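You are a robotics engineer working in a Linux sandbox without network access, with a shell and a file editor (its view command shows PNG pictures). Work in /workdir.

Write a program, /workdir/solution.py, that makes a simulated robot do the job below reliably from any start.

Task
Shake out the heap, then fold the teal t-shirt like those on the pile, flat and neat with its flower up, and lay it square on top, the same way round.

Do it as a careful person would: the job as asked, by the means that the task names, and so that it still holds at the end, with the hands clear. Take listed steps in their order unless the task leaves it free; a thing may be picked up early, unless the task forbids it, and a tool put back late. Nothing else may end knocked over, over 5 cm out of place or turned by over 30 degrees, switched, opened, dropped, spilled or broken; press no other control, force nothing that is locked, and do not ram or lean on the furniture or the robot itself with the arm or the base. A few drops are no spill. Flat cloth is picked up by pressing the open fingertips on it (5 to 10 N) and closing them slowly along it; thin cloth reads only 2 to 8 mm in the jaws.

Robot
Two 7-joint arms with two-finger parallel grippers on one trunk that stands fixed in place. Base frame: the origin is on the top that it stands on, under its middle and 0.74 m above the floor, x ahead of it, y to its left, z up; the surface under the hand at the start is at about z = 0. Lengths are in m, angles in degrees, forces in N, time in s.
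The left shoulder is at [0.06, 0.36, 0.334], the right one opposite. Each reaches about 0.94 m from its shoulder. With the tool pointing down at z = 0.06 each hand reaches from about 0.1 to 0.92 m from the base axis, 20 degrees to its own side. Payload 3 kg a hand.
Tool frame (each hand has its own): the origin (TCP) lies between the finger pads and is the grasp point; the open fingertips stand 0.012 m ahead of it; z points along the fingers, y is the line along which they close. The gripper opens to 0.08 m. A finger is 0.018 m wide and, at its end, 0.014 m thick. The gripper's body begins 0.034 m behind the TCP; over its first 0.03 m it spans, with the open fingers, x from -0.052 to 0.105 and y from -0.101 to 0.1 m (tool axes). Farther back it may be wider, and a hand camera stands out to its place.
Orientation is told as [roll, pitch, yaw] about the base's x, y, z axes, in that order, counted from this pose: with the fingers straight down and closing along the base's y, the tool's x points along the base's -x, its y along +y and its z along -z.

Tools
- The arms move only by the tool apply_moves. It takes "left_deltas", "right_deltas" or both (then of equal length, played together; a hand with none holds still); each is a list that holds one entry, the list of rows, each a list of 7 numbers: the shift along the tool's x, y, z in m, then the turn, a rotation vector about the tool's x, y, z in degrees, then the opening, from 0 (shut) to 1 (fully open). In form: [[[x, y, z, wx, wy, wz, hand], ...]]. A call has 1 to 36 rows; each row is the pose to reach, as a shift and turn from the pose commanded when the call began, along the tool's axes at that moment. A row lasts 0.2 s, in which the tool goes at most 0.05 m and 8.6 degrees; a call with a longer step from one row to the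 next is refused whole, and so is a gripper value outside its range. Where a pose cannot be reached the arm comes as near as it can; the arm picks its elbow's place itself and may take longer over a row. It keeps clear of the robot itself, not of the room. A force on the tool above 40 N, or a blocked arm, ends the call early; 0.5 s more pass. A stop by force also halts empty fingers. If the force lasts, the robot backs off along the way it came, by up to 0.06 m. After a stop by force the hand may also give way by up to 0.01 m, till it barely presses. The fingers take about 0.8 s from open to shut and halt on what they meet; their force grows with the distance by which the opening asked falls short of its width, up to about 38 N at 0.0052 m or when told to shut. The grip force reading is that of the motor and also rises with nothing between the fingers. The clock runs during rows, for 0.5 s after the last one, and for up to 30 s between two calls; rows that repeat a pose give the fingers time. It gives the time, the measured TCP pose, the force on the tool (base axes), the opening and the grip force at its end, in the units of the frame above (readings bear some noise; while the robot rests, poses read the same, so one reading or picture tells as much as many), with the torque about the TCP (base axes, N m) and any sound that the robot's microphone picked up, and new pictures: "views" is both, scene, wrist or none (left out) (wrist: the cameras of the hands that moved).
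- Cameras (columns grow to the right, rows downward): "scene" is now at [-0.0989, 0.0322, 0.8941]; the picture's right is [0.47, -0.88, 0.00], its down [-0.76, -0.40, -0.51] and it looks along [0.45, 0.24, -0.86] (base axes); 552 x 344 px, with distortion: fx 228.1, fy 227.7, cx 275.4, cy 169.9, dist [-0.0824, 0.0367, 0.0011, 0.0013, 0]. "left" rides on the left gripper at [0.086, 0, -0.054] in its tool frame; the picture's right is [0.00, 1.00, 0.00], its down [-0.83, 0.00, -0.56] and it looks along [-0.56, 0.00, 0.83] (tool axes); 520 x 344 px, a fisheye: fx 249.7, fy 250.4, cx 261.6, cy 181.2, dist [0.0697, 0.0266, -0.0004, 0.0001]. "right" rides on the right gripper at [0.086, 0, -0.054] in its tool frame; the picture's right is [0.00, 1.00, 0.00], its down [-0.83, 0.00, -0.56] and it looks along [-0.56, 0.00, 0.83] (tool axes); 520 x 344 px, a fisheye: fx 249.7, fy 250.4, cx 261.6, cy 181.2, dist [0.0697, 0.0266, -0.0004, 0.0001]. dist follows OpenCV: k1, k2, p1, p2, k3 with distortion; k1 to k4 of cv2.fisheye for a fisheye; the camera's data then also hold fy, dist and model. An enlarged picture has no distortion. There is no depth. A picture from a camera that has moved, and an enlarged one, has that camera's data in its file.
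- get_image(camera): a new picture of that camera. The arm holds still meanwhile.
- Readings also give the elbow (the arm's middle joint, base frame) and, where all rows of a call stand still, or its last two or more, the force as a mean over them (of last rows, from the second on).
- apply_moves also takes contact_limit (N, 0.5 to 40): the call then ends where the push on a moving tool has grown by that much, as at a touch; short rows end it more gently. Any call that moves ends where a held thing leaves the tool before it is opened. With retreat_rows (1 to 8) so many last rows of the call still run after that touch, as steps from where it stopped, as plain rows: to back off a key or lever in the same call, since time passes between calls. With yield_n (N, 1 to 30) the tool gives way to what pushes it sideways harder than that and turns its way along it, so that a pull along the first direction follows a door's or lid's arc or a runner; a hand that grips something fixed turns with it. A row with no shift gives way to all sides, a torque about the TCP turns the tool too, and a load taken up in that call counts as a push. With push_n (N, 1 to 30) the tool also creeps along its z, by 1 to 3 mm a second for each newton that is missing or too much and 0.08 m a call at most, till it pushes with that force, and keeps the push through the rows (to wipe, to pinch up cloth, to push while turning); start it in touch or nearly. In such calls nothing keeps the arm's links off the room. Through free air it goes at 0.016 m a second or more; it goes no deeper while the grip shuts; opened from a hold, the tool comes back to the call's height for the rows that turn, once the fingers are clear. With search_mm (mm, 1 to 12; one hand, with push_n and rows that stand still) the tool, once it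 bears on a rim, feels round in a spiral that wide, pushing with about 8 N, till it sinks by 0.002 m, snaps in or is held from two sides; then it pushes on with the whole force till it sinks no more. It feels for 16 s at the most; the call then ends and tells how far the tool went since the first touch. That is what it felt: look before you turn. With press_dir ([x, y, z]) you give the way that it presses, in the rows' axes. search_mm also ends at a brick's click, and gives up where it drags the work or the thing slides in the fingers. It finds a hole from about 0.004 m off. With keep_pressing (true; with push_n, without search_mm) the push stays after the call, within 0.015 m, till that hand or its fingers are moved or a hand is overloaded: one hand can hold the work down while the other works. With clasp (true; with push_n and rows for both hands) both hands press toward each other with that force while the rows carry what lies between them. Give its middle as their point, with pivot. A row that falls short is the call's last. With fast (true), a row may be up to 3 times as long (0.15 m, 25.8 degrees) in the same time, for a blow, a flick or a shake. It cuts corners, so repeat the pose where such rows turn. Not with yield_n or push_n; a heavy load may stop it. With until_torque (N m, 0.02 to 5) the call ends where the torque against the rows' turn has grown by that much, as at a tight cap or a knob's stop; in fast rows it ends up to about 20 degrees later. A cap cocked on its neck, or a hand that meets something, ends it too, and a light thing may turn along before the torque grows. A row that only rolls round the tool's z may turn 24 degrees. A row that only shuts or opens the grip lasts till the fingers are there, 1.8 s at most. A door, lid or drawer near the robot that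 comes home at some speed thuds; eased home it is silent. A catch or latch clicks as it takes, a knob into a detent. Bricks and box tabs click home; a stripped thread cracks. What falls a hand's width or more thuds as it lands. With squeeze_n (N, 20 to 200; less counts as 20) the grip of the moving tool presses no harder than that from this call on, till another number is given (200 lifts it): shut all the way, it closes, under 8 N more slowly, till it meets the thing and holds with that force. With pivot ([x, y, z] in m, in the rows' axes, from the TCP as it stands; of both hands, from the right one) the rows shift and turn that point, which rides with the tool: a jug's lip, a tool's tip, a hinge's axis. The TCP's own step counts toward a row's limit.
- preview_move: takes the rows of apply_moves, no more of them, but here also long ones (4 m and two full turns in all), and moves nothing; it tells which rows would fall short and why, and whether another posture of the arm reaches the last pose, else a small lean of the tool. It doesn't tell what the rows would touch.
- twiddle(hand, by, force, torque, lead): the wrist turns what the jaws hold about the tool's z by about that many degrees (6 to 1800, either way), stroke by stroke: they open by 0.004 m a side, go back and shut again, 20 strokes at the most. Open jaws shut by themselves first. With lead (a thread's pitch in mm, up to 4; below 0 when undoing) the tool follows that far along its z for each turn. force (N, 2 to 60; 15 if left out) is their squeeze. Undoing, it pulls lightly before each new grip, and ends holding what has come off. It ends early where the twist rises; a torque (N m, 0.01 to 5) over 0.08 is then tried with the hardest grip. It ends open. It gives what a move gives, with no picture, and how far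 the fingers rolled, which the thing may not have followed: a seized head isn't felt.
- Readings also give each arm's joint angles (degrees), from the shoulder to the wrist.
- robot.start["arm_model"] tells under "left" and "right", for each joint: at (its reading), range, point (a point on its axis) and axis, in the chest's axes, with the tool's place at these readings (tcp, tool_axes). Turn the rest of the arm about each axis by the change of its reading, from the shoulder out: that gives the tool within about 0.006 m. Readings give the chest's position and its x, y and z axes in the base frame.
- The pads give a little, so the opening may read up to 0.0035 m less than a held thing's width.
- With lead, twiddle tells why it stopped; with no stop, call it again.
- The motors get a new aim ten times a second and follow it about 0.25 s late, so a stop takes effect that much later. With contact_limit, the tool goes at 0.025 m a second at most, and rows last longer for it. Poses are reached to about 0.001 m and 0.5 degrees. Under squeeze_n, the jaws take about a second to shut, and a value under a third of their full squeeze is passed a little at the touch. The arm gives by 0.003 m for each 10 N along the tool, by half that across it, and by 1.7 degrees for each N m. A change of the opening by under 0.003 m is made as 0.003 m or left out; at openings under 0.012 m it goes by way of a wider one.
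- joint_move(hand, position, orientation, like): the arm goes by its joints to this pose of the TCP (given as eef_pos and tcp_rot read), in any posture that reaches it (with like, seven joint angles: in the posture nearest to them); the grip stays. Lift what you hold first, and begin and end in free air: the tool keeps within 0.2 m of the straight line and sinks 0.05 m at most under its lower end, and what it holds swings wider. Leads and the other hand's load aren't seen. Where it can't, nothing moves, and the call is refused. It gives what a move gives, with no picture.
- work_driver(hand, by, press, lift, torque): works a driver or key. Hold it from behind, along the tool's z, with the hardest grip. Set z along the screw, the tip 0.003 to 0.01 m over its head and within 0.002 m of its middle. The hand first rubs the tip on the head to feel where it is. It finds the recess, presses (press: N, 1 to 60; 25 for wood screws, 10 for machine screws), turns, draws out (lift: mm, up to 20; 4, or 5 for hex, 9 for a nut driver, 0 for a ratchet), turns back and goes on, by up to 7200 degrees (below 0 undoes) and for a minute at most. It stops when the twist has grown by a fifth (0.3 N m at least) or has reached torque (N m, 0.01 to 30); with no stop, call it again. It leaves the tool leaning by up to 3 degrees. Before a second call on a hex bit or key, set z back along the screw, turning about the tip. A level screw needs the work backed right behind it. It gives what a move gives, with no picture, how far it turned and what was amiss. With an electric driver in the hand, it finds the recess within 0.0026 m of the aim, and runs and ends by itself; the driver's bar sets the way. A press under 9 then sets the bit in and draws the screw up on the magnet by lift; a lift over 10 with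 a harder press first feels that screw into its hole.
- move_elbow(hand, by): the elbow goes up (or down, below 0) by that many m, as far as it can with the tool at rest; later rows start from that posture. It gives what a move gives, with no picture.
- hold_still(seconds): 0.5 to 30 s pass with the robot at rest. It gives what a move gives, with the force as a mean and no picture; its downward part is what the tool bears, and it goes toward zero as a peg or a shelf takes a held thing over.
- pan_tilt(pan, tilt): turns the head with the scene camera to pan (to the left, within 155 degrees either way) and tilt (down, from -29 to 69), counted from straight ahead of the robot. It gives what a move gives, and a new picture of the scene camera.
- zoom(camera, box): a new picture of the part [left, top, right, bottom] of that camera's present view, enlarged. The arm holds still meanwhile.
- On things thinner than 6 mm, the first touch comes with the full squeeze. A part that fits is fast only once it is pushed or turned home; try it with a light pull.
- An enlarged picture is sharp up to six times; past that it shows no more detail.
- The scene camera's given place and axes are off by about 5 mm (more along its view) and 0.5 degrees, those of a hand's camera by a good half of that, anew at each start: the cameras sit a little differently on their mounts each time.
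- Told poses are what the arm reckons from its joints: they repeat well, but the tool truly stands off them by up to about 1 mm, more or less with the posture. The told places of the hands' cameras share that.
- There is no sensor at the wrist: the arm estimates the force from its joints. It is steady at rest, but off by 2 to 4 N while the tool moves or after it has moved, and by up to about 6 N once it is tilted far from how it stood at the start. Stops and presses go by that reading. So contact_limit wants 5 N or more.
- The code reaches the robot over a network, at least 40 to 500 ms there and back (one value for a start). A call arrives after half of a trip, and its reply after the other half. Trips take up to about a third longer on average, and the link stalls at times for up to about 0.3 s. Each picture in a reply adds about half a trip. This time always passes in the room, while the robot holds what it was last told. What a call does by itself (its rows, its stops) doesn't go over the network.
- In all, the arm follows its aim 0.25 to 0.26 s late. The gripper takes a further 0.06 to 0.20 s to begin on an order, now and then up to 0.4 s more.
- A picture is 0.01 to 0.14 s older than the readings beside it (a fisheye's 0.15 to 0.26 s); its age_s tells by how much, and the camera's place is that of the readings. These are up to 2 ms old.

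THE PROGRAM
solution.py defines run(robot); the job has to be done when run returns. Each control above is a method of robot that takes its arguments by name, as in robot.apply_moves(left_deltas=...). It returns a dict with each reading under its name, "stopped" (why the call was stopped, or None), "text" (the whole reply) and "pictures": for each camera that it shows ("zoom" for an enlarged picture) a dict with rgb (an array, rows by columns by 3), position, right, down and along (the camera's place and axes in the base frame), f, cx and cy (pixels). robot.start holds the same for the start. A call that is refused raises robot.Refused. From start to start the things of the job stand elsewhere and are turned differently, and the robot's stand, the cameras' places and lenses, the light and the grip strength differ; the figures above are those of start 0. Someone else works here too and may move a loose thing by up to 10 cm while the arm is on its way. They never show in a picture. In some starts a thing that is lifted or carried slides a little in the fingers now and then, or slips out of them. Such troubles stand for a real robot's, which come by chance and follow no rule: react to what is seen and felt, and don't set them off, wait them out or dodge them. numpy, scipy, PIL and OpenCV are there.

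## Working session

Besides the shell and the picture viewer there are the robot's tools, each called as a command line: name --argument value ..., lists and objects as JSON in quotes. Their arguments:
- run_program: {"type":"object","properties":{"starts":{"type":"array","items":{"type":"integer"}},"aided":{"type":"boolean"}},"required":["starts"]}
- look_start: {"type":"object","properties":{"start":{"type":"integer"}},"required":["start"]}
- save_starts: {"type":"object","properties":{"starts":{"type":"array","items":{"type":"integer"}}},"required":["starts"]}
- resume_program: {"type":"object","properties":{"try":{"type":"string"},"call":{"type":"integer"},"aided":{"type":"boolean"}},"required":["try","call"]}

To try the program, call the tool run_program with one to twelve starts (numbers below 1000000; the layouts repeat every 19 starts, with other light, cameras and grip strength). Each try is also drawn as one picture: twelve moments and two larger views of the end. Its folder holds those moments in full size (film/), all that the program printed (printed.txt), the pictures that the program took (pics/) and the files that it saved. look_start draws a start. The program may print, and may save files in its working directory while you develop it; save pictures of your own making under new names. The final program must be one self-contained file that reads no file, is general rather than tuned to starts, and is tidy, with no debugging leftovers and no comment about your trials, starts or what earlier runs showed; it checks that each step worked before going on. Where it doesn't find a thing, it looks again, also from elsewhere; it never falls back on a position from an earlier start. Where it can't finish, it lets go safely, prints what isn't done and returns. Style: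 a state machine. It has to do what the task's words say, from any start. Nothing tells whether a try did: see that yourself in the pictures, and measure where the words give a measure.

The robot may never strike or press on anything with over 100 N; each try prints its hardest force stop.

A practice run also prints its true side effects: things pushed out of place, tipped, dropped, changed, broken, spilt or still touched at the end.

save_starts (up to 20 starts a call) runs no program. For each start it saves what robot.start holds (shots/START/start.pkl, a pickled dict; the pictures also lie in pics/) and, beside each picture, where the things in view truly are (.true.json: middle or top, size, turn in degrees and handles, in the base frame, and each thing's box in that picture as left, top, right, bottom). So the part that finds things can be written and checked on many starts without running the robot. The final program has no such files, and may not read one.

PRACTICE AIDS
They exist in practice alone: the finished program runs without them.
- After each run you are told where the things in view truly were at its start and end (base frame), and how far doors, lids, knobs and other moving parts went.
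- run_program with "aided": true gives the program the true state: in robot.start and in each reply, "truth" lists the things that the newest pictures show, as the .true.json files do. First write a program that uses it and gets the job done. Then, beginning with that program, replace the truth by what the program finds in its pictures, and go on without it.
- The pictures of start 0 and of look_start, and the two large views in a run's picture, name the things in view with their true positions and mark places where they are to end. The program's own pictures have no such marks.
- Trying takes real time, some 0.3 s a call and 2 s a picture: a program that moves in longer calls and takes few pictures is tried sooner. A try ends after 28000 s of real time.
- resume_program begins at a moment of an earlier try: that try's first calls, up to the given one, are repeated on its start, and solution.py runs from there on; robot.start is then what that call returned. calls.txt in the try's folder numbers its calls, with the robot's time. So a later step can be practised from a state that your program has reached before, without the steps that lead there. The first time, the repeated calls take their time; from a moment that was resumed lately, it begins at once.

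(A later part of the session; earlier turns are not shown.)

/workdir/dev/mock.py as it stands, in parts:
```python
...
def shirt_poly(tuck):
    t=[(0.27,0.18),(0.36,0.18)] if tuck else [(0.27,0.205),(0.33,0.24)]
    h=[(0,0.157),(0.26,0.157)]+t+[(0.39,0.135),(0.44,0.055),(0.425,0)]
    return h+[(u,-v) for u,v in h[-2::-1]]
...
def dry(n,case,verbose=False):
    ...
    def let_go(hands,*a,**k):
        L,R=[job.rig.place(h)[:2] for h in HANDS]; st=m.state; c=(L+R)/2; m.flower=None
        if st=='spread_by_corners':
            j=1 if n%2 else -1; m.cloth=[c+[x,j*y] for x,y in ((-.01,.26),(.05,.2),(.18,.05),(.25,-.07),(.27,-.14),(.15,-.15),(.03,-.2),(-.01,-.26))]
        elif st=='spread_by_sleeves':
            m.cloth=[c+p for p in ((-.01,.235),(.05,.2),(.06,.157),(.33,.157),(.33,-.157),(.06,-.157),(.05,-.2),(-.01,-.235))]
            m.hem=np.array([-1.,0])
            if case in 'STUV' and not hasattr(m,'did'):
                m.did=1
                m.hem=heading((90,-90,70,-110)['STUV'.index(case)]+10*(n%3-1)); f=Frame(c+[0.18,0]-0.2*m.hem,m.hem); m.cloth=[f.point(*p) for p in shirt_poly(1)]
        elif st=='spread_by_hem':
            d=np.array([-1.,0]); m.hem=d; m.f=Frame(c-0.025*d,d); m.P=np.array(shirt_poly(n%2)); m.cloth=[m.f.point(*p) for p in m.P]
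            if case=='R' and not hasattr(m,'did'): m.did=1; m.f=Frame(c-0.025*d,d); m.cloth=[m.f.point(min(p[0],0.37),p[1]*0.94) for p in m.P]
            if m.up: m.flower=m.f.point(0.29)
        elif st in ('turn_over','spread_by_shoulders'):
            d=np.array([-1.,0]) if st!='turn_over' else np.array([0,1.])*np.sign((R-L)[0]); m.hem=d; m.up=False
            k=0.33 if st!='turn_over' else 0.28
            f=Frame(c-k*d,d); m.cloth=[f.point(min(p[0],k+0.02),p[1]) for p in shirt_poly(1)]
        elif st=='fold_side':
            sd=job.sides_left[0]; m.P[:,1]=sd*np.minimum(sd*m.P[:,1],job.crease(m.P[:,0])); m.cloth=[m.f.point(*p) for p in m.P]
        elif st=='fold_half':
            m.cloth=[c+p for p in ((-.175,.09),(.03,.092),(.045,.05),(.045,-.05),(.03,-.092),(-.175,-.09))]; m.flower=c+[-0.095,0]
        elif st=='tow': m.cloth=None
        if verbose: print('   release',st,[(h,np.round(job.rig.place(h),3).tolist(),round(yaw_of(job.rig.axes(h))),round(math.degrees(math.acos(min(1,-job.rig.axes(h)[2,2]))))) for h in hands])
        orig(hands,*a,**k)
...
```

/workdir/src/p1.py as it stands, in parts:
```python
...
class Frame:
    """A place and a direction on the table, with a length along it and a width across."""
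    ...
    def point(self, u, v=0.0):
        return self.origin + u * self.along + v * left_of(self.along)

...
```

```bash
cd /workdir; sed -n 400,780p src/p3.py
```

```text
    def take_lowest(self):
        """The free hand takes the lowest tip of the hanging shirt."""
        rig, hand = self.rig, OTHER[self.holder]
        grip, scene = rig.place(self.holder), rig.close_view()
        outline = hanging_outline(scene, grip)
        if outline is None or not rig.holds(self.holder):
            raise Trouble("nothing hangs from the hand")
        low = np.clip(on_plane(scene, outline, grip, AHEAD)[:, 2].min() + 0.04, grip[2] - 0.45, grip[2] - 0.2)
        for rise in (0.0, 0.09, -0.06, 0.04):
            offers = []
            for azimuth, pitch in itertools.product((105, 90, 120, 75, 60), (15, 0, -12)):
                axes = level(-azimuth * SIDE[hand], pitch)
                stand = at(grip, low + rise + 0.003 * (15 - pitch)) - 0.19 * axes[:, 2] * [1, 1, 0]
                step = 0.05 * axes[:, 1] * np.sign(axes[0, 1])
                offers.append((0.2 * abs(azimuth - 100) + 0.6 * (15 - pitch),
                               [(stand + step, axes, 1.0), (stand - step,), (at(grip, low),)]))
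            way = rig.choose({hand: offers})
            if way is None:
                continue
            views = []
            for point in way[hand][:2]:
                rig.move({hand: [point]}, speed=0.4, rest=1, views="wrist")
                views.append(rig.now["pictures"][hand])
            tip = lowest_tip(rig.close_view(), *views, grip)
            if tip is not None and self.take_tip(hand, tip):
                self.passes += 1
                self.reach = grip[2] - tip[2]
                if self.passes > 5:
                    raise Trouble("the shirt does not come to hang by its corners")
                return self.spread_by_corners if self.passes > 1 and self.reach > 0.385 else self.pass_over
        raise Trouble("the lowest tip was not caught")

    def take_tip(self, hand, tip):
        rig = self.rig
        offers = []
        for azimuth, pitch in itertools.product((105, 90, 120, 75, 60), (15, 0, -12)):
            axes = level(-azimuth * SIDE[hand], pitch)
            change = Rotation.from_matrix(rig.axes(hand).T @ axes).magnitude()
            offers.append((30 * change, [(tip - 0.09 * axes[:, 2], axes), (tip + 0.003 * axes[:, 2],)]))
        way = rig.choose({hand: offers})
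        if way is None:
            return False
        rig.move(way, ease=1)
        rig.set_jaws([hand], 0.0)
        if not rig.holds(hand):
            rig.move({hand: [(rig.place(hand) - 0.14 * rig.axes(hand)[:, 2], None, 1.0)]})
        return rig.holds(hand)

    def pass_over(self):
        """The lower hand rises with its tip, and the upper one lets go."""
        rig, old, new = self.rig, self.holder, OTHER[self.holder]

        def beside(hand, out, z):
            return self.hang_place(z) + out * SIDE[hand] * ACROSS

        offers = {old: [], new: []}
        for azimuth in (100, 85, 115, 70):
            cost, lets, takes = 0.3 * abs(azimuth - 100), -azimuth * SIDE[old], -azimuth * SIDE[new]
            offers[old].append((cost, [(beside(old, 0.13, 0.58), level(lets, -50)), (beside(old, 0.12, 0.63), level(lets, -10))]))
            offers[new].append((cost, [(beside(new, 0.07, 0.53), level(takes, 0)), (beside(new, 0.0, 0.78), level(takes, -20))]))
        rig.move(self.best(offers, "change hands"), speed=0.35, ease=3)
        rig.set_jaws([old], JAW)
        self.holder = new
        rig.move({old: [(beside(old, 0.21, 0.58),), (beside(old, 0.2, 0.42),)]}, speed=0.35, rest=2)
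        return self.take_lowest

    # ------------------------------------------------------------ states: spreading

    def spread_by_corners(self):
        """Draws the two held corners apart and lays the shirt out, so that its free sleeve trails."""
        rig, span = self.rig, self.reach + 0.05
        first = min(0.58, self.room.far - 0.15)
        halfway = self.pair(self.on_axis(first - 0.08, span), (span - 0.08) * ACROSS[:2], 0.45)
        rig.move(self.best({h: [(0.3 * abs(azimuth - 100), [(halfway[h], level(-azimuth * SIDE[h], -50))])
                                for azimuth in (100, 115, 130, 85, 70)] for h in HANDS}, "open the shirt"), speed=0.35)
        hang, lay = self.laying(span * ACROSS[:2], 0.28, self.on_axis(first, span), self.on_axis(max(0.25, first - 0.29), span))
        rig.move(hang, speed=0.3, ease=3)
        self.lay(lay)
        return self.examine

    def examine(self):
        """Goes on by the hem of what was laid out if that lies open, or else by the sleeves."""
        self.patch = self.look_at_shirt(self.on_axis(self.grips["left"][0] + 0.14))
        self.shirt = open_hem(self.patch)
        self.spreads += 1
        if self.spreads > 4:
            raise Trouble("the hem does not come to lie open")
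        return self.spread_by_hem if self.shirt else self.spread_by_sleeves

    def lay_anew(self, spots, span, depth, first, last, spin=0.0):
        """Pinches the shirt at two spots, hangs it by them, turns it by spin and lays it out from first to last."""
        lift = [{h: at(spots[h], 0.1) for h in HANDS}, self.pair(self.on_axis(min(0.43, self.room.far - 0.27)), (span - 0.04) * ACROSS[:2], 0.33)]
        if spin:
            lift += [self.pair(self.hang_place(0.0)[:2], span * heading(90 + spin * share), depth + 0.07) for share in (0.33, 0.67)]
        attitudes = self.attitudes([(0.15 * abs(yaw + spin / 3), yaw) for yaw in range(-90, 91, 30)])
        self.pinch(self.best({h: [self.pinch_offer(cost, spots[h], axes, [p[h] for p in lift[:2]]) for cost, axes in attitudes]
                              for h in HANDS}, "pinch the sleeves"), 0.04)
        hang, lay = self.laying(span * heading(90 + spin), depth, first, last, lift, spin)
        self.rig.move(hang, speed=0.3, ease=4, rest=3)
        self.lay(lay)

    def spread_by_sleeves(self):
        """Pinches the trailing tip and the held corner that is farther from it, and lays the shirt out by them."""
        patch = self.seen(self.on_axis(self.grips["left"][0] + 0.14))
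        tip = patch.edge[np.argmax(patch.edge[:, 0])]
        keeper = max(HANDS, key=lambda h: np.linalg.norm(self.grips[h] - tip))
        held = patch.edge[np.argmax(patch.edge[:, 1] * SIDE[keeper] - 0.5 * np.abs(patch.edge[:, 0] - self.grips[keeper][0]))]
        spots = {h: p + 0.025 * patch.inward(p) for h, p in ((keeper, held), (OTHER[keeper], tip))}
        span = min(SLEEVE_SPAN, np.linalg.norm(spots["left"] - spots["right"]) + 0.05)
        first = min(0.62, self.room.far - 0.1)
        self.lay_anew(spots, span, 0.35, self.on_axis(first, span), self.on_axis(max(0.22, first - 0.36), span))
        return self.examine

    def spread_by_hem(self):
        """Hangs the shirt by its hem, shakes it and lays it down away from the robot, the same side up."""
        rig, patch = self.rig, self.seen(self.shirt.point(0.2))
        shirt = self.shirt = as_body(patch, self.shirt.along, 0.16) or open_hem(patch)
        self.spreads += 1
        if shirt is None or self.spreads > 9:
            raise Trouble("the shirt does not come to lie flat")
        ways = self.ways_by_hem(*(shirt.point(patch.end(shirt, edge + inward) + 0.018, edge + inward)
                                  for edge, inward in zip(patch.sides(shirt, 0.03), (0.028, -0.028))))
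        if ways is None:
            self.patch = patch
            return self.spread_by_sleeves
        self.pinch(ways, 0.04)
        rig.move({h: way[2:-1] for h, way in ways.items()}, ease=3)
        self.shake(HANDS)
        last = self.on_axis(np.clip(self.room.far - 0.085, 0.57, 0.68))
        hang, lay = self.laying((rig.place("left") - rig.place("right"))[:2], BODY_LENGTH - 0.015, last - 0.42 * AHEAD[:2], last)
        rig.move(hang, ease=4, rest=2)
        self.lay(lay)
        self.shirt = Frame(last, -AHEAD[:2])
        return self.check_flat

    def ways_by_hem(self, left, right):
        """The hands' ways to pinch the hem at two spots and to hang it across before the robot, or None."""
        shirt, spots, apart, top = self.shirt, {"left": left, "right": right}, left - right, self.hang_place(0.0)[:2]
        spin = wrap(90.0 - angle_of(apart))
        if abs(spin) > 120:
            return None
        lift = []
        for k, (centre, z) in enumerate(((shirt.point(0.07), 0.11), (shirt.point(0.16), 0.33), (top, 0.48), (top, 0.54))):
            step = turned(apart, spin * k / 3)
            lift.append(self.pair((min(centre[0], self.room.far - 0.16 - abs(step[0]) / 2), centre[1]), step, z))
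        offers = {h: [] for h in HANDS}
        for hand, (cost, axes) in itertools.product(HANDS, self.attitudes(self.yaws_across(apart, (0, 15, -15, 35, -35, 60, -60)))):
            yaw = yaw_of(axes) + spin
            if abs(yaw) < 135:
                poses = [(places[hand], blend(axes, down(np.clip(yaw, -75, 75)), k / 3)) for k, places in enumerate(lift)]
                offers[hand].append(self.pinch_offer(cost + max(0.0, abs(yaw) - 75), spots[hand], axes, poses))
        return self.rig.choose(offers)

    def check_flat(self):
        """Checks that the shirt lies face down at its full length, with the collar in the middle."""
        patch = self.patch = self.look_at_shirt(self.shirt.point(0.2))
        shirt = as_body(patch, self.shirt.along, 0.2)
        if patch.flower_area > 0.0015:
            return self.turn_over
        if shirt is None:
            return self.spread_by_shoulders
        us, vs = shirt.local(patch.edge)
        neck = vs[us > shirt.length - 0.025]
        neck = (neck.min() + neck.max()) / 2
        shoulders = np.ptp(patch.sides(shirt, shirt.length - 0.08))
        if patch.flower_area > 0.0003 or shirt.length < BODY_LENGTH - 0.025 or abs(neck) > 0.03 or shoulders < 0.28:
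            return self.spread_by_shoulders
        shirt.along = unit(shirt.point(shirt.length, neck) - shirt.origin)
        self.shirt, self.sides_left = shirt, [1.0, -1.0]
        return self.fold_side

    def shoulders(self):
        """The spots where the hands take the shirt that lies with its hem away from the robot, and their span."""
        patch = self.seen(self.shirt.point(0.2))
        us, vs = self.shirt.local(patch.edge)
        tips = {h: patch.edge[np.argmax(np.where(np.abs(vs) < 0.19, us - SIDE[h] * vs, -1))] for h in HANDS}
        spots = {h: tip + 0.025 * patch.inward(tip) for h, tip in tips.items()}
        return spots, np.linalg.norm(spots["left"] - spots["right"])

    def spread_by_shoulders(self):
        """Lets the hem hang free and lays the shirt out again."""
        first = min(0.63, self.room.far - 0.09)
        self.lay_anew(*self.shoulders(), 0.38, self.on_axis(first), self.on_axis(max(0.22, first - 0.4)))
        return self.examine

    def turn_over(self):
        """Lays the shirt on its face, across the top, where its hem can be taken from the other side."""
        last = self.on_axis(min(0.42, self.room.far - 0.31)) + 0.16 * ACROSS[:2]
        first = last - 0.3 * ACROSS[:2]
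        self.lay_anew(*self.shoulders(), 0.38, first, last, 90.0)
        self.shirt = Frame(first, ACROSS[:2])
        self.patch = self.look_at_shirt(self.shirt.point(0.17), yaws=ALL_YAWS)
        return self.spread_by_hem

    # ------------------------------------------------------------ states: folding

    def crease(self, u):
        """How far from the middle the side folds run: they close in toward the hem, which goes underneath."""
        return self.room.pile.width / 2 + np.interp(u, [0.0, self.shirt.length], [-0.004, 0.002])

    def fold_side(self):
        """Folds one side in, by its hem corner and its sleeve."""
        shirt, side = self.shirt, self.sides_left[0]
        patch = self.seen(shirt.middle())
        inward = -side * left_of(shirt.along)
        folds = []
        for u, short in ((shirt.length - 0.105, 0.038), (max(0.03, shirt.origin[0] - self.room.far + 0.093), 0.021)):
            edge = side * patch.sides(shirt, u)[side > 0]
            spot = shirt.point(u, side * (edge - 0.005))
            folds.append((spot, flap_arc(spot + 0.012 * inward, shirt.point(u, side * (2 * self.crease(u) - edge + short)))))
        outer = "left" if inward[1] < 0 else "right"
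        attitudes = self.attitudes(self.yaws_across(inward))
        for order in ((OTHER[outer], outer), (outer, OTHER[outer])):
            ways = self.rig.choose({h: [self.pinch_offer(cost, spot, axes, arc) for cost, axes in attitudes]
                                    for h, (spot, arc) in zip(order, folds)})
            if ways:
                break
        else:
            raise Trouble("there is no room to fold the side")
        self.pinch(ways, 0.035, inward)
        self.rig.move({h: way[2:-1] for h, way in ways.items()}, speed=0.15)
        self.let_go(HANDS, sweep=0.02 * inward)
        self.patch = self.look_at_shirt(shirt.middle())
        steps = np.linspace(0.03, shirt.length - 0.05, 12)
        errors = [side * self.patch.sides(shirt, u)[side > 0] - self.crease(u) for u in steps]
        if np.abs(errors).max() > 0.035:
            raise Trouble("a side fold is not straight")
        self.sides_left.pop(0)
        return self.fold_side if self.sides_left else self.fold_half

    def fold_half(self):
        """Lifts the shirt by its shoulders, which draws the hem away from the wall, and lays them over the hem."""
        rig, shirt = self.rig, self.shirt
        patch = self.seen(shirt.middle())
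        onward, top = -shirt.along, shirt.local(patch.edge)[0].max()
        right, left = patch.sides(shirt, top - 0.05)
        across, half = (left + right) / 2, (left - right) / 2 - 0.016
        back = Frame(shirt.point(top, across), onward)
        spots = {h: back.point(patch.end(back, half * SIDE[h]) + 0.012, half * SIDE[h]) for h in HANDS}
        hem = Frame(shirt.point(patch.end(shirt, across) + 0.125, np.mean(patch.sides(shirt, 0.17))), shirt.along)
        overhang = np.clip(2 * self.room.pile.length + 0.024 - top + patch.end(shirt, across), 0.018, 0.035)
        over = ((-0.15, 0.195), (-0.1, 0.155), (-0.05, 0.1), (-0.015, 0.052), (0.0, 0.036), (0.04, 0.036))
        offers = {h: [] for h in HANDS}
        for hand, skew, pitch in itertools.product(HANDS, (0, 15, 30, 45, 60), (-20, 0, 15, 30)):
            places = [at(spots[hand] + s * onward, z) for s, z in ((0.02, 0.12), (0.035, 0.255))]
            places += [at(hem.point(0.047 - overhang - s, -half * SIDE[hand]), z) for s, z in over]
            for cost, axes in self.scoops(turned(shirt.along, -skew * SIDE[hand]), 5):
                poses = [(p, turn(ACROSS, -pitch * np.interp(k, [1, 5], [0, 1])) @ axes) for k, p in enumerate(places)]
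                offers[hand].append(self.pinch_offer(2 * cost + 0.3 * abs(skew - 15) + 0.4 * pitch, spots[hand], axes, poses, 0.003))
        ways = self.best(offers, "fold the collar over")
        self.pinch(ways, 0.038, onward, 0.01)
        rig.move({h: way[2:4] for h, way in ways.items()}, speed=0.15, rest=2, views="wrist")
        ends = [p.end(hem, v) for h in HANDS for p in patches(rig.now["pictures"][h], 0.005, self.room.bounds(), self.room.pile)[:1]
                for v in (-0.02, 0.0, 0.02)]
        ends = [u for u in ends if abs(u) < 0.06]
        shift = at(np.median(ends or [0.0]) * hem.along, 0.0)
        rig.move({h: [(p + shift, r) for p, r in way[4:-2]] for h, way in ways.items()}, speed=0.15)
        self.let_go(HANDS, sweep=0.04 * onward)
        self.packet = Frame(hem.point(0.2) + shift[:2], onward, 0.22)
        return self.check_packet

    def check_packet(self):
        """Checks that the packet has its flower up and is as square and as large as those on the pile."""
        pile = self.room.pile
        patch = self.look_at_shirt(self.packet.middle(), 0.38, ALL_YAWS, PACKET_HEIGHT)
        packet, flowers = as_folded(patch), patch.flowers()
        if not (packet and flowers):
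            raise Trouble("the packet is not square")
        if max(abs(packet.length - pile.length - 0.005), abs(packet.width - pile.width - 0.005)) > 0.018:
            raise Trouble("the packet is not of the pile's size")
        if abs(packet.length - packet.local(flowers[0][0])[0] - self.chest) > 0.015:
            raise Trouble("the collar does not lie flat")
        sides = np.array([patch.sides(packet, u) for u in np.arange(0.02, packet.length - 0.035, 0.01)])
        if ((sides - np.median(sides, 0)) * [-1, 1]).max() > 0.012:
            raise Trouble("something sticks out of the packet")
        if not self.measure_pile(pile.middle()):
            raise Trouble("the pile is not to be seen")
        self.packet, self.tows = packet, 0
        self.flower = packet.local(flowers[0][0]), flowers[0][1] - angle_of(packet.along)
        return self.tow

    # ------------------------------------------------------------ states: stacking

    def goal(self):
        """Where the packet is to lie."""
        pile, packet = self.room.pile, self.packet
        return packet.moved(packet.middle(), pile.middle(), wrap(angle_of(pile.along) - angle_of(packet.along)))

    def tow(self):
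        """Draws the packet onto the pile by its fold."""
        rig, pile, top, packet = self.rig, self.room.pile, self.room.pile_top, self.packet
        side = np.sign(packet.local(pile.middle())[1])
        posts = np.array([rig.arms[h].shoulder for h in HANDS] + [MAST[0, :2]])
        offers = {h: [] for h in HANDS}
        for u, inset, skews in ((0.018, 0.02, (45, 25, 65)), (0.03, 0.015, (90, 70, 110)), (0.05, 0.015, (90, 70, 110)), (0.07, 0.015, (90, 110))):
            v = side * (packet.width / 2 - inset)
            spot = packet.point(u, v)
            price, track = towing_track(packet, self.goal(), u, v, posts)
            floor = top if pile.outside(spot) == 0 else 0.0
            heights = [np.interp(pile.outside(p), [0.03, 0.12], [top + 0.04, 0.03]) for p, _ in track]
            for skew, hand, share in itertools.product(skews, HANDS, (0.0, 0.5, 1.0)):
                for cost, axes in self.scoops(turned(-packet.along, -side * skew), 8):
                    onward = [at(spot, floor + 0.028)]
                    for (place, spin), z in zip(track, heights):
                        lean = share * self.lean(hand, place)
                        onward.append((at(place, z), leaning(0.0, lean) @ TOOL_DOWN @ turn(UP, spin) @ axes))
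                    offers[hand].append(self.pinch_offer(price + cost + 400 * u + 0.3 * abs(skew - skews[0]) + 10 * share,
                                                         spot, axes, onward, floor + 0.004))
        for hand in sorted(HANDS, key=lambda h: -SIDE[h] * side):
            ways = rig.choose({hand: offers[hand]})
            if ways:
                break
        else:
            raise Trouble("there is no room to bring the packet to the pile")
        self.tows += 1
        spot = ways[hand][1][0][:2]
        self.pinch(ways, 0.05, unit(packet.middle() - spot), 0.016)
        yaw = yaw_of(rig.axes(hand))
        try:
            rig.move({hand: ways[hand][2:-1]}, speed=0.12)
        finally:
            self.packet = packet.moved(spot, rig.place(hand)[:2], wrap(yaw_of(rig.axes(hand)) - yaw))
        self.let_go([hand], 0.035)
        return self.check_stack

    def check_stack(self):
        """Finds the packet by its flower, and checks that it lies square on the pile with nothing sticking out."""
        pile, packet, (flower, petal) = self.room.pile, self.packet, self.flower
        z = (self.room.pile_top if pile.outside(packet.middle()) < 0.03 else 0.0) + PACKET_HEIGHT
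        found = patches(self.overhead(at(packet.middle(), z), 0.38, ALL_YAWS), z, self.room.bounds())
        seen = [(*f, patch) for patch in found for f in patch.flowers()]
        expected = packet.point(*flower)
        middle, spin, patch = min(seen, key=lambda f: np.linalg.norm(f[0] - expected), default=(None,) * 3)
        if middle is None or np.linalg.norm(middle - expected) > 0.08:
            self.packet = None
            raise Trouble("the packet did not keep its shape")
        packet = self.packet = packet.moved(expected, middle, (spin - petal - angle_of(packet.along) + 36) % 72 - 36)
        if np.abs(np.subtract(pile.local(packet.corners()), pile.local(pile.corners()))).max() < 0.022:
            outline = patch.box(pile.along)
            if outline.length < max(pile.length, packet.length) + 0.025 and outline.width < max(pile.width, packet.width) + 0.025:
                return None
        elif self.tows < 4 and np.linalg.norm(packet.middle() - pile.middle()) > 0.06:
            return self.tow
        self.packet = None
        raise Trouble("the packet does not lie square on the pile")

    # ------------------------------------------------------------ states: trouble

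    def recover(self):
        """Goes on with the packet if there is one, else from one hand's hold of the shirt or from wherever that lies."""
        rig = self.rig
        self.patch = None
        holding = [h for h in HANDS if rig.holds(h) and not self.flower][:1]
        free = [h for h in HANDS if h not in holding]
        rig.set_jaws(free, 0.03)
        self.park(free)
        if self.room.pile is None:
            return self.survey
        if holding:
            self.holder = holding[0]
            return self.hang
        if self.packet and self.flower:
            return self.check_stack
        self.flower = None
        self.measure_pile(self.room.pile.middle())
        return self.grab

    def give_up(self):
        try:
            self.rig.set_jaws(HANDS, JAW)
            self.park()
        except Trouble as trouble:
            print(f"The hands could not be drawn back: {trouble}")
        print("Not done: the shirt does not lie folded on the pile.")


def run(robot):
    Job(robot).run()
```

```bash
cd /workdir; for f in build.py hook.py stop.py stop2.py trace.py model.py s8.py s8p.py w1.py lg.sh all.sh tc.py; do echo "=== $f"; cat dev/$f; done; ls runs
```

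```text
=== build.py
import sys,re
s=open('src/p1.py').read()+open('src/p2.py').read()+open('src/p3.py').read()
if len(sys.argv)>1:
    body=s[s.index('# ------------------------------------------------------------ states'):]
    states=[n for n in re.findall(r'    def (\w+)\(self\):',body) if n not in ('find_shirt','hem_from_head','give_up','goal','shoulders')]
    s+='\n_STATES=%r\n'%states+open('dev/hook2.py').read()
    for f in sys.argv[1:]:
        if f!='-': s+=open(f).read()
open('solution.py','w').write(s)
compile(s,'solution.py','exec')
=== hook.py


import time as _time, json as _json
_T0 = _time.time()
_call = Rig.call
TRUTH = {}
_LOG = open('log.txt', 'w')
def log(*a):
    print(*[np.round(x, 4).tolist() if isinstance(x, (np.ndarray, np.floating, float)) else x for x in a], file=_LOG, flush=True)
def _traced(self, tool, **o):
    r = _call(self, tool, **o)
    self.n = getattr(self, 'n', 0) + 1
    for t in r.get('truth') or []:
        TRUTH[t['name']] = t
    if 'left_eef_pos' in r:
        f = lambda v: ' '.join('%.3f' % x for x in v)
        g = lambda v: ' '.join('%.0f' % x for x in v)
        notes = [l[:420] for l in r['text'].split('\n') if any(w in l for w in ('leant', 'stopped', 'short', 'sound', 'thud', 'could not', 'near as', 'reach', 'slower', 'longer'))]
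        n = len((o.get('left_deltas') or o.get('right_deltas') or [[]])[0])
        log('#%d %s n=%d t=%.1f w=%.0f' % (self.n, tool[:5], n, r['t'], _time.time() - _T0),
              *['| %s %s F %s w %.4f q %s' % (h[0], f(r[h + '_eef_pos']), ' '.join('%.1f' % x for x in r[h + '_contact_force']), r[h + '_gripper_width'], g(r[h + '_joint angles'])) for h in HANDS if h + '_deltas' in o or o.get('hand') == h], *(['!!'] + notes if notes else []))
    t = [t for t in r.get('truth') or [] if t['name'] == 'teal t-shirt']
    if t and r.get('pictures'):
        log('#%d TRUE' % self.n, _json.dumps({k: v for k, v in t[0].items() if k not in ('name', 'box', 'boxes', 'centre', 'corners')}))
    return r
Rig.call = _traced
=== stop.py
def _stop(self):
    self.rig.picture('scene')
    return None
Job.recover = _stop
_let = Job.let_go
def _let2(self, hands, *a, **k):
    log('   let_go', {h: (self.rig.place(h), yaw_of(self.rig.axes(h)), self.rig.axes(h)[:, 2]) for h in hands})
    return _let(self, hands, *a, **k)
Job.let_go = _let2
_pinch = Job.pinch
def _pinch2(self, ways, *a, **k):
    log('   pinch', {h: (w[1][0], yaw_of(w[1][1]), w[1][1][:, 2]) for h, w in ways.items()})
    return _pinch(self, ways, *a, **k)
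Job.pinch = _pinch2
=== stop2.py
_rec = Job.recover
def _stop(self):
    self.recovers = getattr(self, 'recovers', 0) + 1
    if self.recovers > 2 or self.rig.now['t'] > 230:
        self.rig.picture('scene')
        log('DEV STOP')
        return None
    return _rec(self)
_stop.__name__ = 'recover'
Job.recover = _stop
=== trace.py
_let = Job.let_go
def _let2(self, hands, *a, **k):
    log('   let_go', {h: (self.rig.place(h), yaw_of(self.rig.axes(h)), self.rig.axes(h)[:, 2]) for h in hands})
    return _let(self, hands, *a, **k)
Job.let_go = _let2
_pinch = Job.pinch
def _pinch2(self, ways, *a, **k):
    log('   pinch', {h: (w[1][0], yaw_of(w[1][1]), w[1][1][:, 2]) for h, w in ways.items()})
    return _pinch(self, ways, *a, **k)
Job.pinch = _pinch2
=== model.py

_MODEL={'left': {'at': [-14.09, -29.87, -1.03, 146.25, -0.49, 63.62, -14.73], 'range': [[-164.0, 164.0], [-99.0, 99.0], [-164.0, 164.0], [6.0, 174.0], [-164.0, 164.0], [-33.0, 179.0], [-209.0, 119.0]], 'point': [[0.06, 0.36, 0.0], [0.06, 0.36, 0.0], [-0.0926, 0.3217, 0.2741], [-0.0236, 0.3405, 0.3151], [0.3443, 0.4382, 0.2184], [0.3443, 0.4382, 0.2184], [0.4294, 0.4605, 0.1114]], 'axis': [[0.0, 0.0, -1.0], [-0.2435, 0.9699, 0.0], [0.483, 0.1213, -0.8672], [-0.2586, 0.9659, -0.009], [-0.8664, -0.2279, 0.4444], [-0.255, 0.967, -0.0013], [-0.0003, 0.0013, 1.0]], 'slides': [False, False, False, False, False, False, False], 'tcp': [0.4295, 0.4603, 0.0114], 'tool_axes': [[-1.0, -0.0007, -0.0003], [-0.0007, 1.0, -0.0013], [0.0003, -0.0013, -1.0]]}, 'right': {'at': [34.8, 6.98, 4.65, 103.92, -0.61, 69.09, 39.56], 'range': [[-164.0, 164.0], [-99.0, 99.0], [-164.0, 164.0], [6.0, 174.0], [-164.0, 164.0], [-33.0, 179.0], [-209.0, 119.0]], 'point': [[0.06, -0.36, 0.0], [0.06, -0.36, 0.0], [0.0915, -0.3381, 0.3137], [0.1547,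 -0.286, 0.3037], [0.4543, -0.0391, 0.244], [0.4543, -0.0391, 0.244], [0.5221, 0.0171, 0.137]], 'axis': [[0.0, 0.0, 1.0], [-0.5707, 0.8212, 0.0], [0.0998, 0.0693, 0.9926], [-0.6349, 0.7725, 0.0099], [0.7196, 0.596, -0.3563], [-0.6379, 0.7701, -0.0001], [0.0005, 0.0003, -1.0]], 'slides': [False, False, False, False, False, False, False], 'tcp': [0.5221, 0.0171, 0.037], 'tool_axes': [[-1.0, -0.0013, -0.0005], [-0.0013, 1.0, 0.0003], [0.0005, 0.0003, -1.0]]}}
=== s8.py
_init = Job.__init__
def _init2(self, robot):
    robot.start.setdefault('arm_model', _MODEL)
    _init(self, robot)
Job.__init__ = _init2
def _setup(self):
    r = self.room
    r.far, r.left, r.pile, r.pile_top = 0.645, 0.84, Frame(np.array([0.072, 0.563]), heading(4), 0.217, 0.180), 0.042
    self.middle = 0.0
    self.shirt = Frame(np.array([0.57, 0.0]), -AHEAD[:2])
    return self.check_flat
Job.survey = _setup
=== s8p.py
_init = Job.__init__
def _init2(self, robot):
    robot.start.setdefault('arm_model', _MODEL)
    _init(self, robot)
Job.__init__ = _init2
def _setup(self):
    r = self.room
    r.far, r.left, r.pile, r.pile_top = 0.645, 0.84, Frame(np.array([0.072, 0.563]), heading(4), 0.217, 0.180), 0.042
    self.middle = 0.0
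    self.shirt = Frame(np.array([0.57, 0.0]), -AHEAD[:2])
    self.packet = Frame(np.array([0.29, 0.01]), AHEAD[:2], 0.21)
    return self.check_packet
Job.survey = _setup
=== w1.py
def _viewpoint(spot, height, axes):
    sight = axes @ turn(ACROSS, -22)[:, 2]
    return spot + sight * height / sight[2] - axes @ HAND_CAMERA, axes, 1.0
_move = Rig.move
def _move2(self, ways, speed=0.245, **k):
    if speed != 0.12:
        return _move(self, ways, speed, **k)
    (hand, way), = ways.items()
    eye = OTHER[hand]
    log('TRACK', [w[0] for w in way])
    back = -unit(way[-1][0] - way[-2][0])[:2]
    spot = at(self.room.pile.middle() + 0.14 * back, 0.03)
    placed = False
    for i, point in enumerate(way):
        _move(self, {hand: [point]}, speed, ease=1)
        if not placed and np.linalg.norm(point[0] - way[-1][0]) < 0.33:
            offers = []
            for off, slant, yaw in itertools.product((0, -25, -50), (30, 42), ALL_YAWS):
                axes = leaning(0.0, slant * turned(back, off)) @ TOOL_DOWN @ down(yaw, 22)
                offers.append((abs(off) + 0.3 * slant, [_viewpoint(spot, 0.33, axes)]))
            w = self.choose({eye: offers, hand: [(0, [point] + way[i + 1:])]})
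            log('OBSERVER', w and w[eye][0][:2])
            if w:
                _move(self, {eye: w[eye]}, 0.4, rest=1); placed = True
        self.picture(eye if placed else 'scene')
    _move(self, {eye: [(self.place(eye) - 0.15 * ACROSS,)]}, 0.4)
Rig.move = _move2
=== lg.sh
# usage: lg.sh run [from-state-regex] ; brief log without plain moves
grep -v TRUE runs/$1/log.txt | grep -v -E "^#[0-9]+ (apply|joint|move_)[^!]*$" | cut -c1-${2:-230}
=== all.sh
c=${1:-F}
(OMP_NUM_THREADS=1 python3 dev/mock.py $c 0 1 2 3 4 5 6 7 8 9 > /tmp/a.txt 2>&1 &  OMP_NUM_THREADS=1 python3 dev/mock.py $c 10 11 12 13 14 15 16 17 18 > /tmp/b.txt 2>&1; wait); cat /tmp/a.txt /tmp/b.txt | cut -c1-260
=== tc.py
# top views centred on given points: tc.py file:x,y,z ...
import sys; sys.path.insert(0,'dev')
from cam import *
ims=[]
for a in sys.argv[1:]:
    f,c=a.split(':'); c=[float(v) for v in c.split(',')]; x,y,z=c[:3]; r=c[3] if len(c)>3 else 0.165
    im=topview(load(f),x-r,x+r,y-r,y+r,r/275,z,True)[:550,:550,::-1].astype(np.float32)
    im=np.clip(255*(im/np.percentile(im,99))**0.9,0,255).astype(np.uint8).copy(); im=cv2.resize(im,(550,550))
    cv2.putText(im,f.replace('runs/','').replace('pics/',''),(3,im.shape[0]-6),0,.45,(0,255,255),1); ims.append(im)
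n=min(3,len(ims))
while len(ims)%n: ims.append(ims[0]*0)
cv2.imwrite('pics/m.png',np.vstack([np.hstack(ims[i:i+n]) for i in range(0,len(ims),n)]))
002_start1
003_start6
004_start6
005_start0
005_start10
005_start3
005_start6
006_start0
006_start10
006_start11
006_start12
006_start17
006_start2
006_start3
006_start4
006_start5
006_start6
006_start7
006_start8
007_start3
008_start3
009_start3
010_start3
011_start3
012_start12
012_start2
014_start3
015_start3
016_start3
017_start3
018_start3
019_start1
019_start3
019_start6
019_start8
020_start8
021_start8
022_start8
023_start8
024_start8
025_start8
026_start8
027_start8
028_start0
028_start10
028_start14
028_start15
028_start2
028_start7
029_start8
030_start8
```

```bash
cd /workdir; python3 - <<'E'
s=open('dev/mock.py').read()
s=s.replace("""            k=0.33 if st!='turn_over' else 0.28
            f=Frame(c-k*d,d); m.cloth=[f.point(min(p[0],k+0.02),p[1]) for p in shirt_poly(1)]""","""            kk=0.33 if st!='turn_over' else 0.28
            f=Frame(c-kk*d,d); m.cloth=[f.point(min(p[0],kk+0.02),p[1]) for p in shirt_poly(1)]""")
open('dev/mock.py','w').write(s)
E
OMP_NUM_THREADS=1 python3 dev/mock.py Fv 7 2>&1 | cut -c1-260; cat dev/hook2.py
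```

```text
survey cpu 0.9 sim 15 {'miss': -0.001, 'arms': 0.098, 'wall': 0.016, 'gnd': 0.275, 'q6': 9.0, 'own': 0.175}
grab cpu 0.9 sim 13 {'miss': -0.002, 'arms': 0.048, 'wall': 0.053, 'gnd': 0.089, 'q6': 9.0, 'own': 0.183}
hang cpu 0.1 sim 6 {'miss': -0.001, 'arms': 0.054, 'wall': 0.053, 'gnd': 0.106, 'q6': 9.0, 'own': 0.255}
take_lowest cpu 0.2 sim 7 {'miss': -0.001, 'arms': 0.136, 'wall': 0.055, 'gnd': 0.284, 'q6': 9.0, 'own': 0.192}
pass_over cpu 0.1 sim 7 {'miss': -0.001, 'arms': 0.158, 'wall': 0.053, 'gnd': 0.313, 'q6': 9.0, 'own': 0.194}
take_lowest cpu 0.2 sim 6 {'miss': -0.001, 'arms': 0.136, 'wall': 0.053, 'gnd': 0.213, 'q6': 9.0, 'own': 0.192}
   elbow left spread_by_corners
   release spread_by_corners [('left', [0.29, -0.023, 0.029], 78, 24), ('right', [0.29, -0.503, 0.032], -76, 30)]
spread_by_corners cpu 1.0 sim 17 {'miss': -0.002, 'arms': 0.211, 'wall': 0.051, 'gnd': 0.029, 'q6': 9.0, 'own': 0.14}
examine cpu 0.4 sim 10 {'miss': -0.001, 'arms': 0.171, 'wall': 0.051, 'gnd': 0.359, 'q6': 9.0, 'own': 0.215}
   release spread_by_sleeves [('left', [0.26, -0.023, 0.025], 0, 0), ('right', [0.26, -0.433, 0.028], -4, 42)]
spread_by_sleeves cpu 1.2 sim 18 {'miss': -0.001, 'arms': 0.16, 'wall': 0.053, 'gnd': 0.015, 'q6': 9.0, 'own': 0.095}
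examine cpu 0.2 sim 5 {'miss': -0.001, 'arms': 0.16, 'wall': 0.051, 'gnd': 0.359, 'q6': 9.0, 'own': 0.2}
   elbow left spread_by_hem
   elbow right spread_by_hem
   release spread_by_hem [('left', [0.655, -0.058, 0.025], 0, 26), ('right', [0.655, -0.317, 0.033], 6, 35)]
spread_by_hem cpu 1.2 sim 30 {'miss': -0.002, 'arms': 0.047, 'wall': 0.026, 'gnd': 0.017, 'q6': 9.0, 'own': 0.136}
check_flat cpu 0.2 sim 5 {'miss': -0.0, 'arms': 0.179, 'wall': 0.026, 'gnd': 0.359, 'q6': 9.0, 'own': 0.213}
   why unreachable 74
   why left ok 20 / 119 best 0.047 cost 21.0 {'wall': (0.047, 7), 'own': (0.166, 31), 'mast': (0.074, 29), 'gnd': (0.072, 29)} of 32 [ 0.43  -0.052  0.33 ]
   why unreachable 0
   why right ok 82 / 119 best 0.06 cost 29.48528137418407 {'wall': (0.06, 26), 'own': (0.108, 0), 'mast': (0.341, 0), 'gnd': (0.083, 29)} of 32 [ 0.43  -0.323  0.33 ]
   why arms [0.156, 0.154, 0.151, 0.135, 0.12, 0.106, 0.094, 0.083, 0.093, 0.111, 0.134, 0.127, 0.125, 0.11, 0.075, 0.045, 0.018, -0.011, -0.001, 0.014, 0.028, 0.05, 0.065, 0.076, 0.081, 0.085, 0.085, 0.085, 0.085, 0.085, 0.091, 0.099] (np.int64(17), np.int64(
   why unreachable 61
   why left ok 35 / 119 best 0.048 cost 27.0 {'wall': (0.048, 7), 'own': (0.174, 25), 'mast': (0.066, 28), 'gnd': (0.064, 28)} of 31 [ 0.43  -0.052  0.33 ]
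   why unreachable 0
   why right ok 82 / 119 best 0.06 cost 29.48528137418407 {'wall': (0.06, 25), 'own': (0.108, 0), 'mast': (0.341, 0), 'gnd': (0.083, 28)} of 31 [ 0.43  -0.323  0.33 ]
   why arms [0.156, 0.154, 0.151, 0.135, 0.12, 0.106, 0.094, 0.083, 0.093, 0.111, 0.134, 0.127, 0.125, 0.11, 0.071, 0.037, 0.01, 0.019, 0.032, 0.042, 0.058, 0.071, 0.078, 0.083, 0.085, 0.085, 0.085, 0.085, 0.085, 0.091, 0.099] (np.int64(17), np.int64(12)) [ 0.
   release turn_over [('left', [0.264, -0.028, 0.026], 59, 24), ('right', [0.576, -0.028, 0.029], 36, 19)]
turn_over cpu 7.0 sim 24 {'miss': -0.001, 'arms': 0.026, 'wall': 0.025, 'gnd': 0.025, 'q6': 9.0, 'own': 0.128}
   release spread_by_hem [('left', [0.655, -0.058, 0.026], -14, 26), ('right', [0.655, -0.317, 0.03], 7, 28)]
spread_by_hem cpu 1.2 sim 26 {'miss': -0.002, 'arms': 0.023, 'wall': 0.024, 'gnd': 0.017, 'q6': 8.633, 'own': 0.091}
check_flat cpu 0.2 sim 5 {'miss': -0.0, 'arms': 0.179, 'wall': 0.026, 'gnd': 0.359, 'q6': 9.0, 'own': 0.213}
   release fold_side [('left', [0.343, -0.226, 0.025], 0, 20), ('right', [0.647, -0.226, 0.025], -24, 20)]
fold_side cpu 0.9 sim 21 {'miss': -0.001, 'arms': 0.044, 'wall': 0.021, 'gnd': 0.017, 'q6': 2.181, 'own': 0.202}
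   release fold_side [('left', [0.647, -0.143, 0.025], 0, 20), ('right', [0.344, -0.138, 0.025], 168, 10)]
fold_side cpu 0.9 sim 23 {'miss': -0.001, 'arms': 0.025, 'wall': 0.021, 'gnd': 0.015, 'q6': 2.181, 'own': 0.055}
   release fold_half [('left', [0.551, -0.107, 0.036], -106, 20), ('right', [0.551, -0.263, 0.036], -39, 33)]
fold_half cpu 1.6 sim 18 {'miss': -0.002, 'arms': 0.05, 'wall': 0.02, 'gnd': 0.021, 'q6': 9.0, 'own': 0.069}
check_packet cpu 0.7 sim 10 {'miss': -0.001, 'arms': 0.062, 'wall': 0.047, 'gnd': 0.275, 'q6': 9.0, 'own': 0.122}
   release tow [('left', [0.131, 0.221, 0.082], -5, 44)]
tow cpu 1.5 sim 16 {'miss': -0.002, 'arms': 0.25, 'wall': 0.053, 'gnd': 0.016, 'q6': 9.0, 'own': 0.046}
<lambda> cpu 0.0 sim 0 {}
7 F turned 4 9 ok t=282 calls=146 middle=-0.19 top=0.042 {'arms': (0.023, 'spread_by_hem'), 'wall': (0.016, 'survey'), 'q6': (2.181, 'fold_side'), 'gnd': (0.015, 'fold_side'), 'own': (0.046, 'tow')}


import time as _time, json as _json, builtins as _b
_T0 = _time.time()
_call = Rig.call
_LOG = open('log.txt', 'w')
_N = [0]
def _r(x):
    if isinstance(x, (np.ndarray, np.floating, float)): return np.round(x, 3).tolist()
    if isinstance(x, Frame): return 'Frame(%s %.0fdeg %.3fx%.3f)' % (np.round(x.origin, 3).tolist(), angle_of(x.along), x.length, x.width)
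    if isinstance(x, dict): return {k: _r(v) for k, v in x.items()}
    if isinstance(x, (list, tuple)): return [_r(v) for v in x]
    return x
def log(*a):
    _b.print(*[_r(x) for x in a], file=_LOG, flush=True)
def print(*a):
    _b.print(*a); log('PRINT', *a)
def _traced(self, tool, **o):
    r = _call(self, tool, **o)
    _N[0] += 1
    if 'left_eef_pos' in r and tool not in ('get_image', 'pan_tilt'):
        f = lambda v: ' '.join('%.3f' % x for x in v)
        g = lambda v: ' '.join('%.0f' % x for x in v)
        notes = [l[:420] for l in r['text'].split('\n') if any(w in l for w in ('leant', 'stopped', 'short', 'sound', 'thud', 'could not', 'near as', 'reach', 'slower', 'longer'))]
        n = len((o.get('left_deltas') or o.get('right_deltas') or [[]])[0])
        log('#%d %s n=%d t=%.1f w=%.0f' % (_N[0], tool[:5], n, r['t'], _time.time() - _T0),
              *['| %s %s F %s w %.4f q %s' % (h[0], f(r[h + '_eef_pos']), ' '.join('%.1f' % x for x in r[h + '_contact_force']), r[h + '_gripper_width'], g(r[h + '_joint angles'])) for h in HANDS if h + '_deltas' in o or o.get('hand') == h], *(['!!'] + notes if notes else []))
    t = [t for t in r.get('truth') or [] if t['name'] == 'teal t-shirt']
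    if t and r.get('pictures'):
        log('#%d TRUE' % _N[0], _json.dumps({k: v for k, v in t[0].items() if k not in ('name', 'box', 'boxes', 'centre')}, separators=(',', ':')))
    return r
Rig.call = _traced
def _state(name):
    f = getattr(Job, name)
    def g(self):
        log('STATE', name, 'after call', _N[0], 'wall %.0f' % (_time.time() - _T0))
        return f(self)
    g.__name__ = name
    setattr(Job, name, g)
for _n in _STATES: _state(_n)
def _logged(name, show=lambda a, r: r):
    f = globals()[name]
    def g(*a, **k):
        r = f(*a, **k); log('  ', name, show(a, r)); return r
    globals()[name] = g
_logged('table_edges'); _logged('lowest_tip')
_logged('as_folded', lambda a, r: (r, a[0].flower(), a[0].flower_area * 1e4, a[0].area))
_logged('open_hem', lambda a, r: (r, r and a[0].seam(r)))
_ab = as_body
def as_body(patch, toward, reach):
    r = _ab(patch, toward, reach)
    if reach > 0.17: log('   as_body', r, 'flower', patch.flower_area * 1e4, 'area', patch.area)
    return r
```

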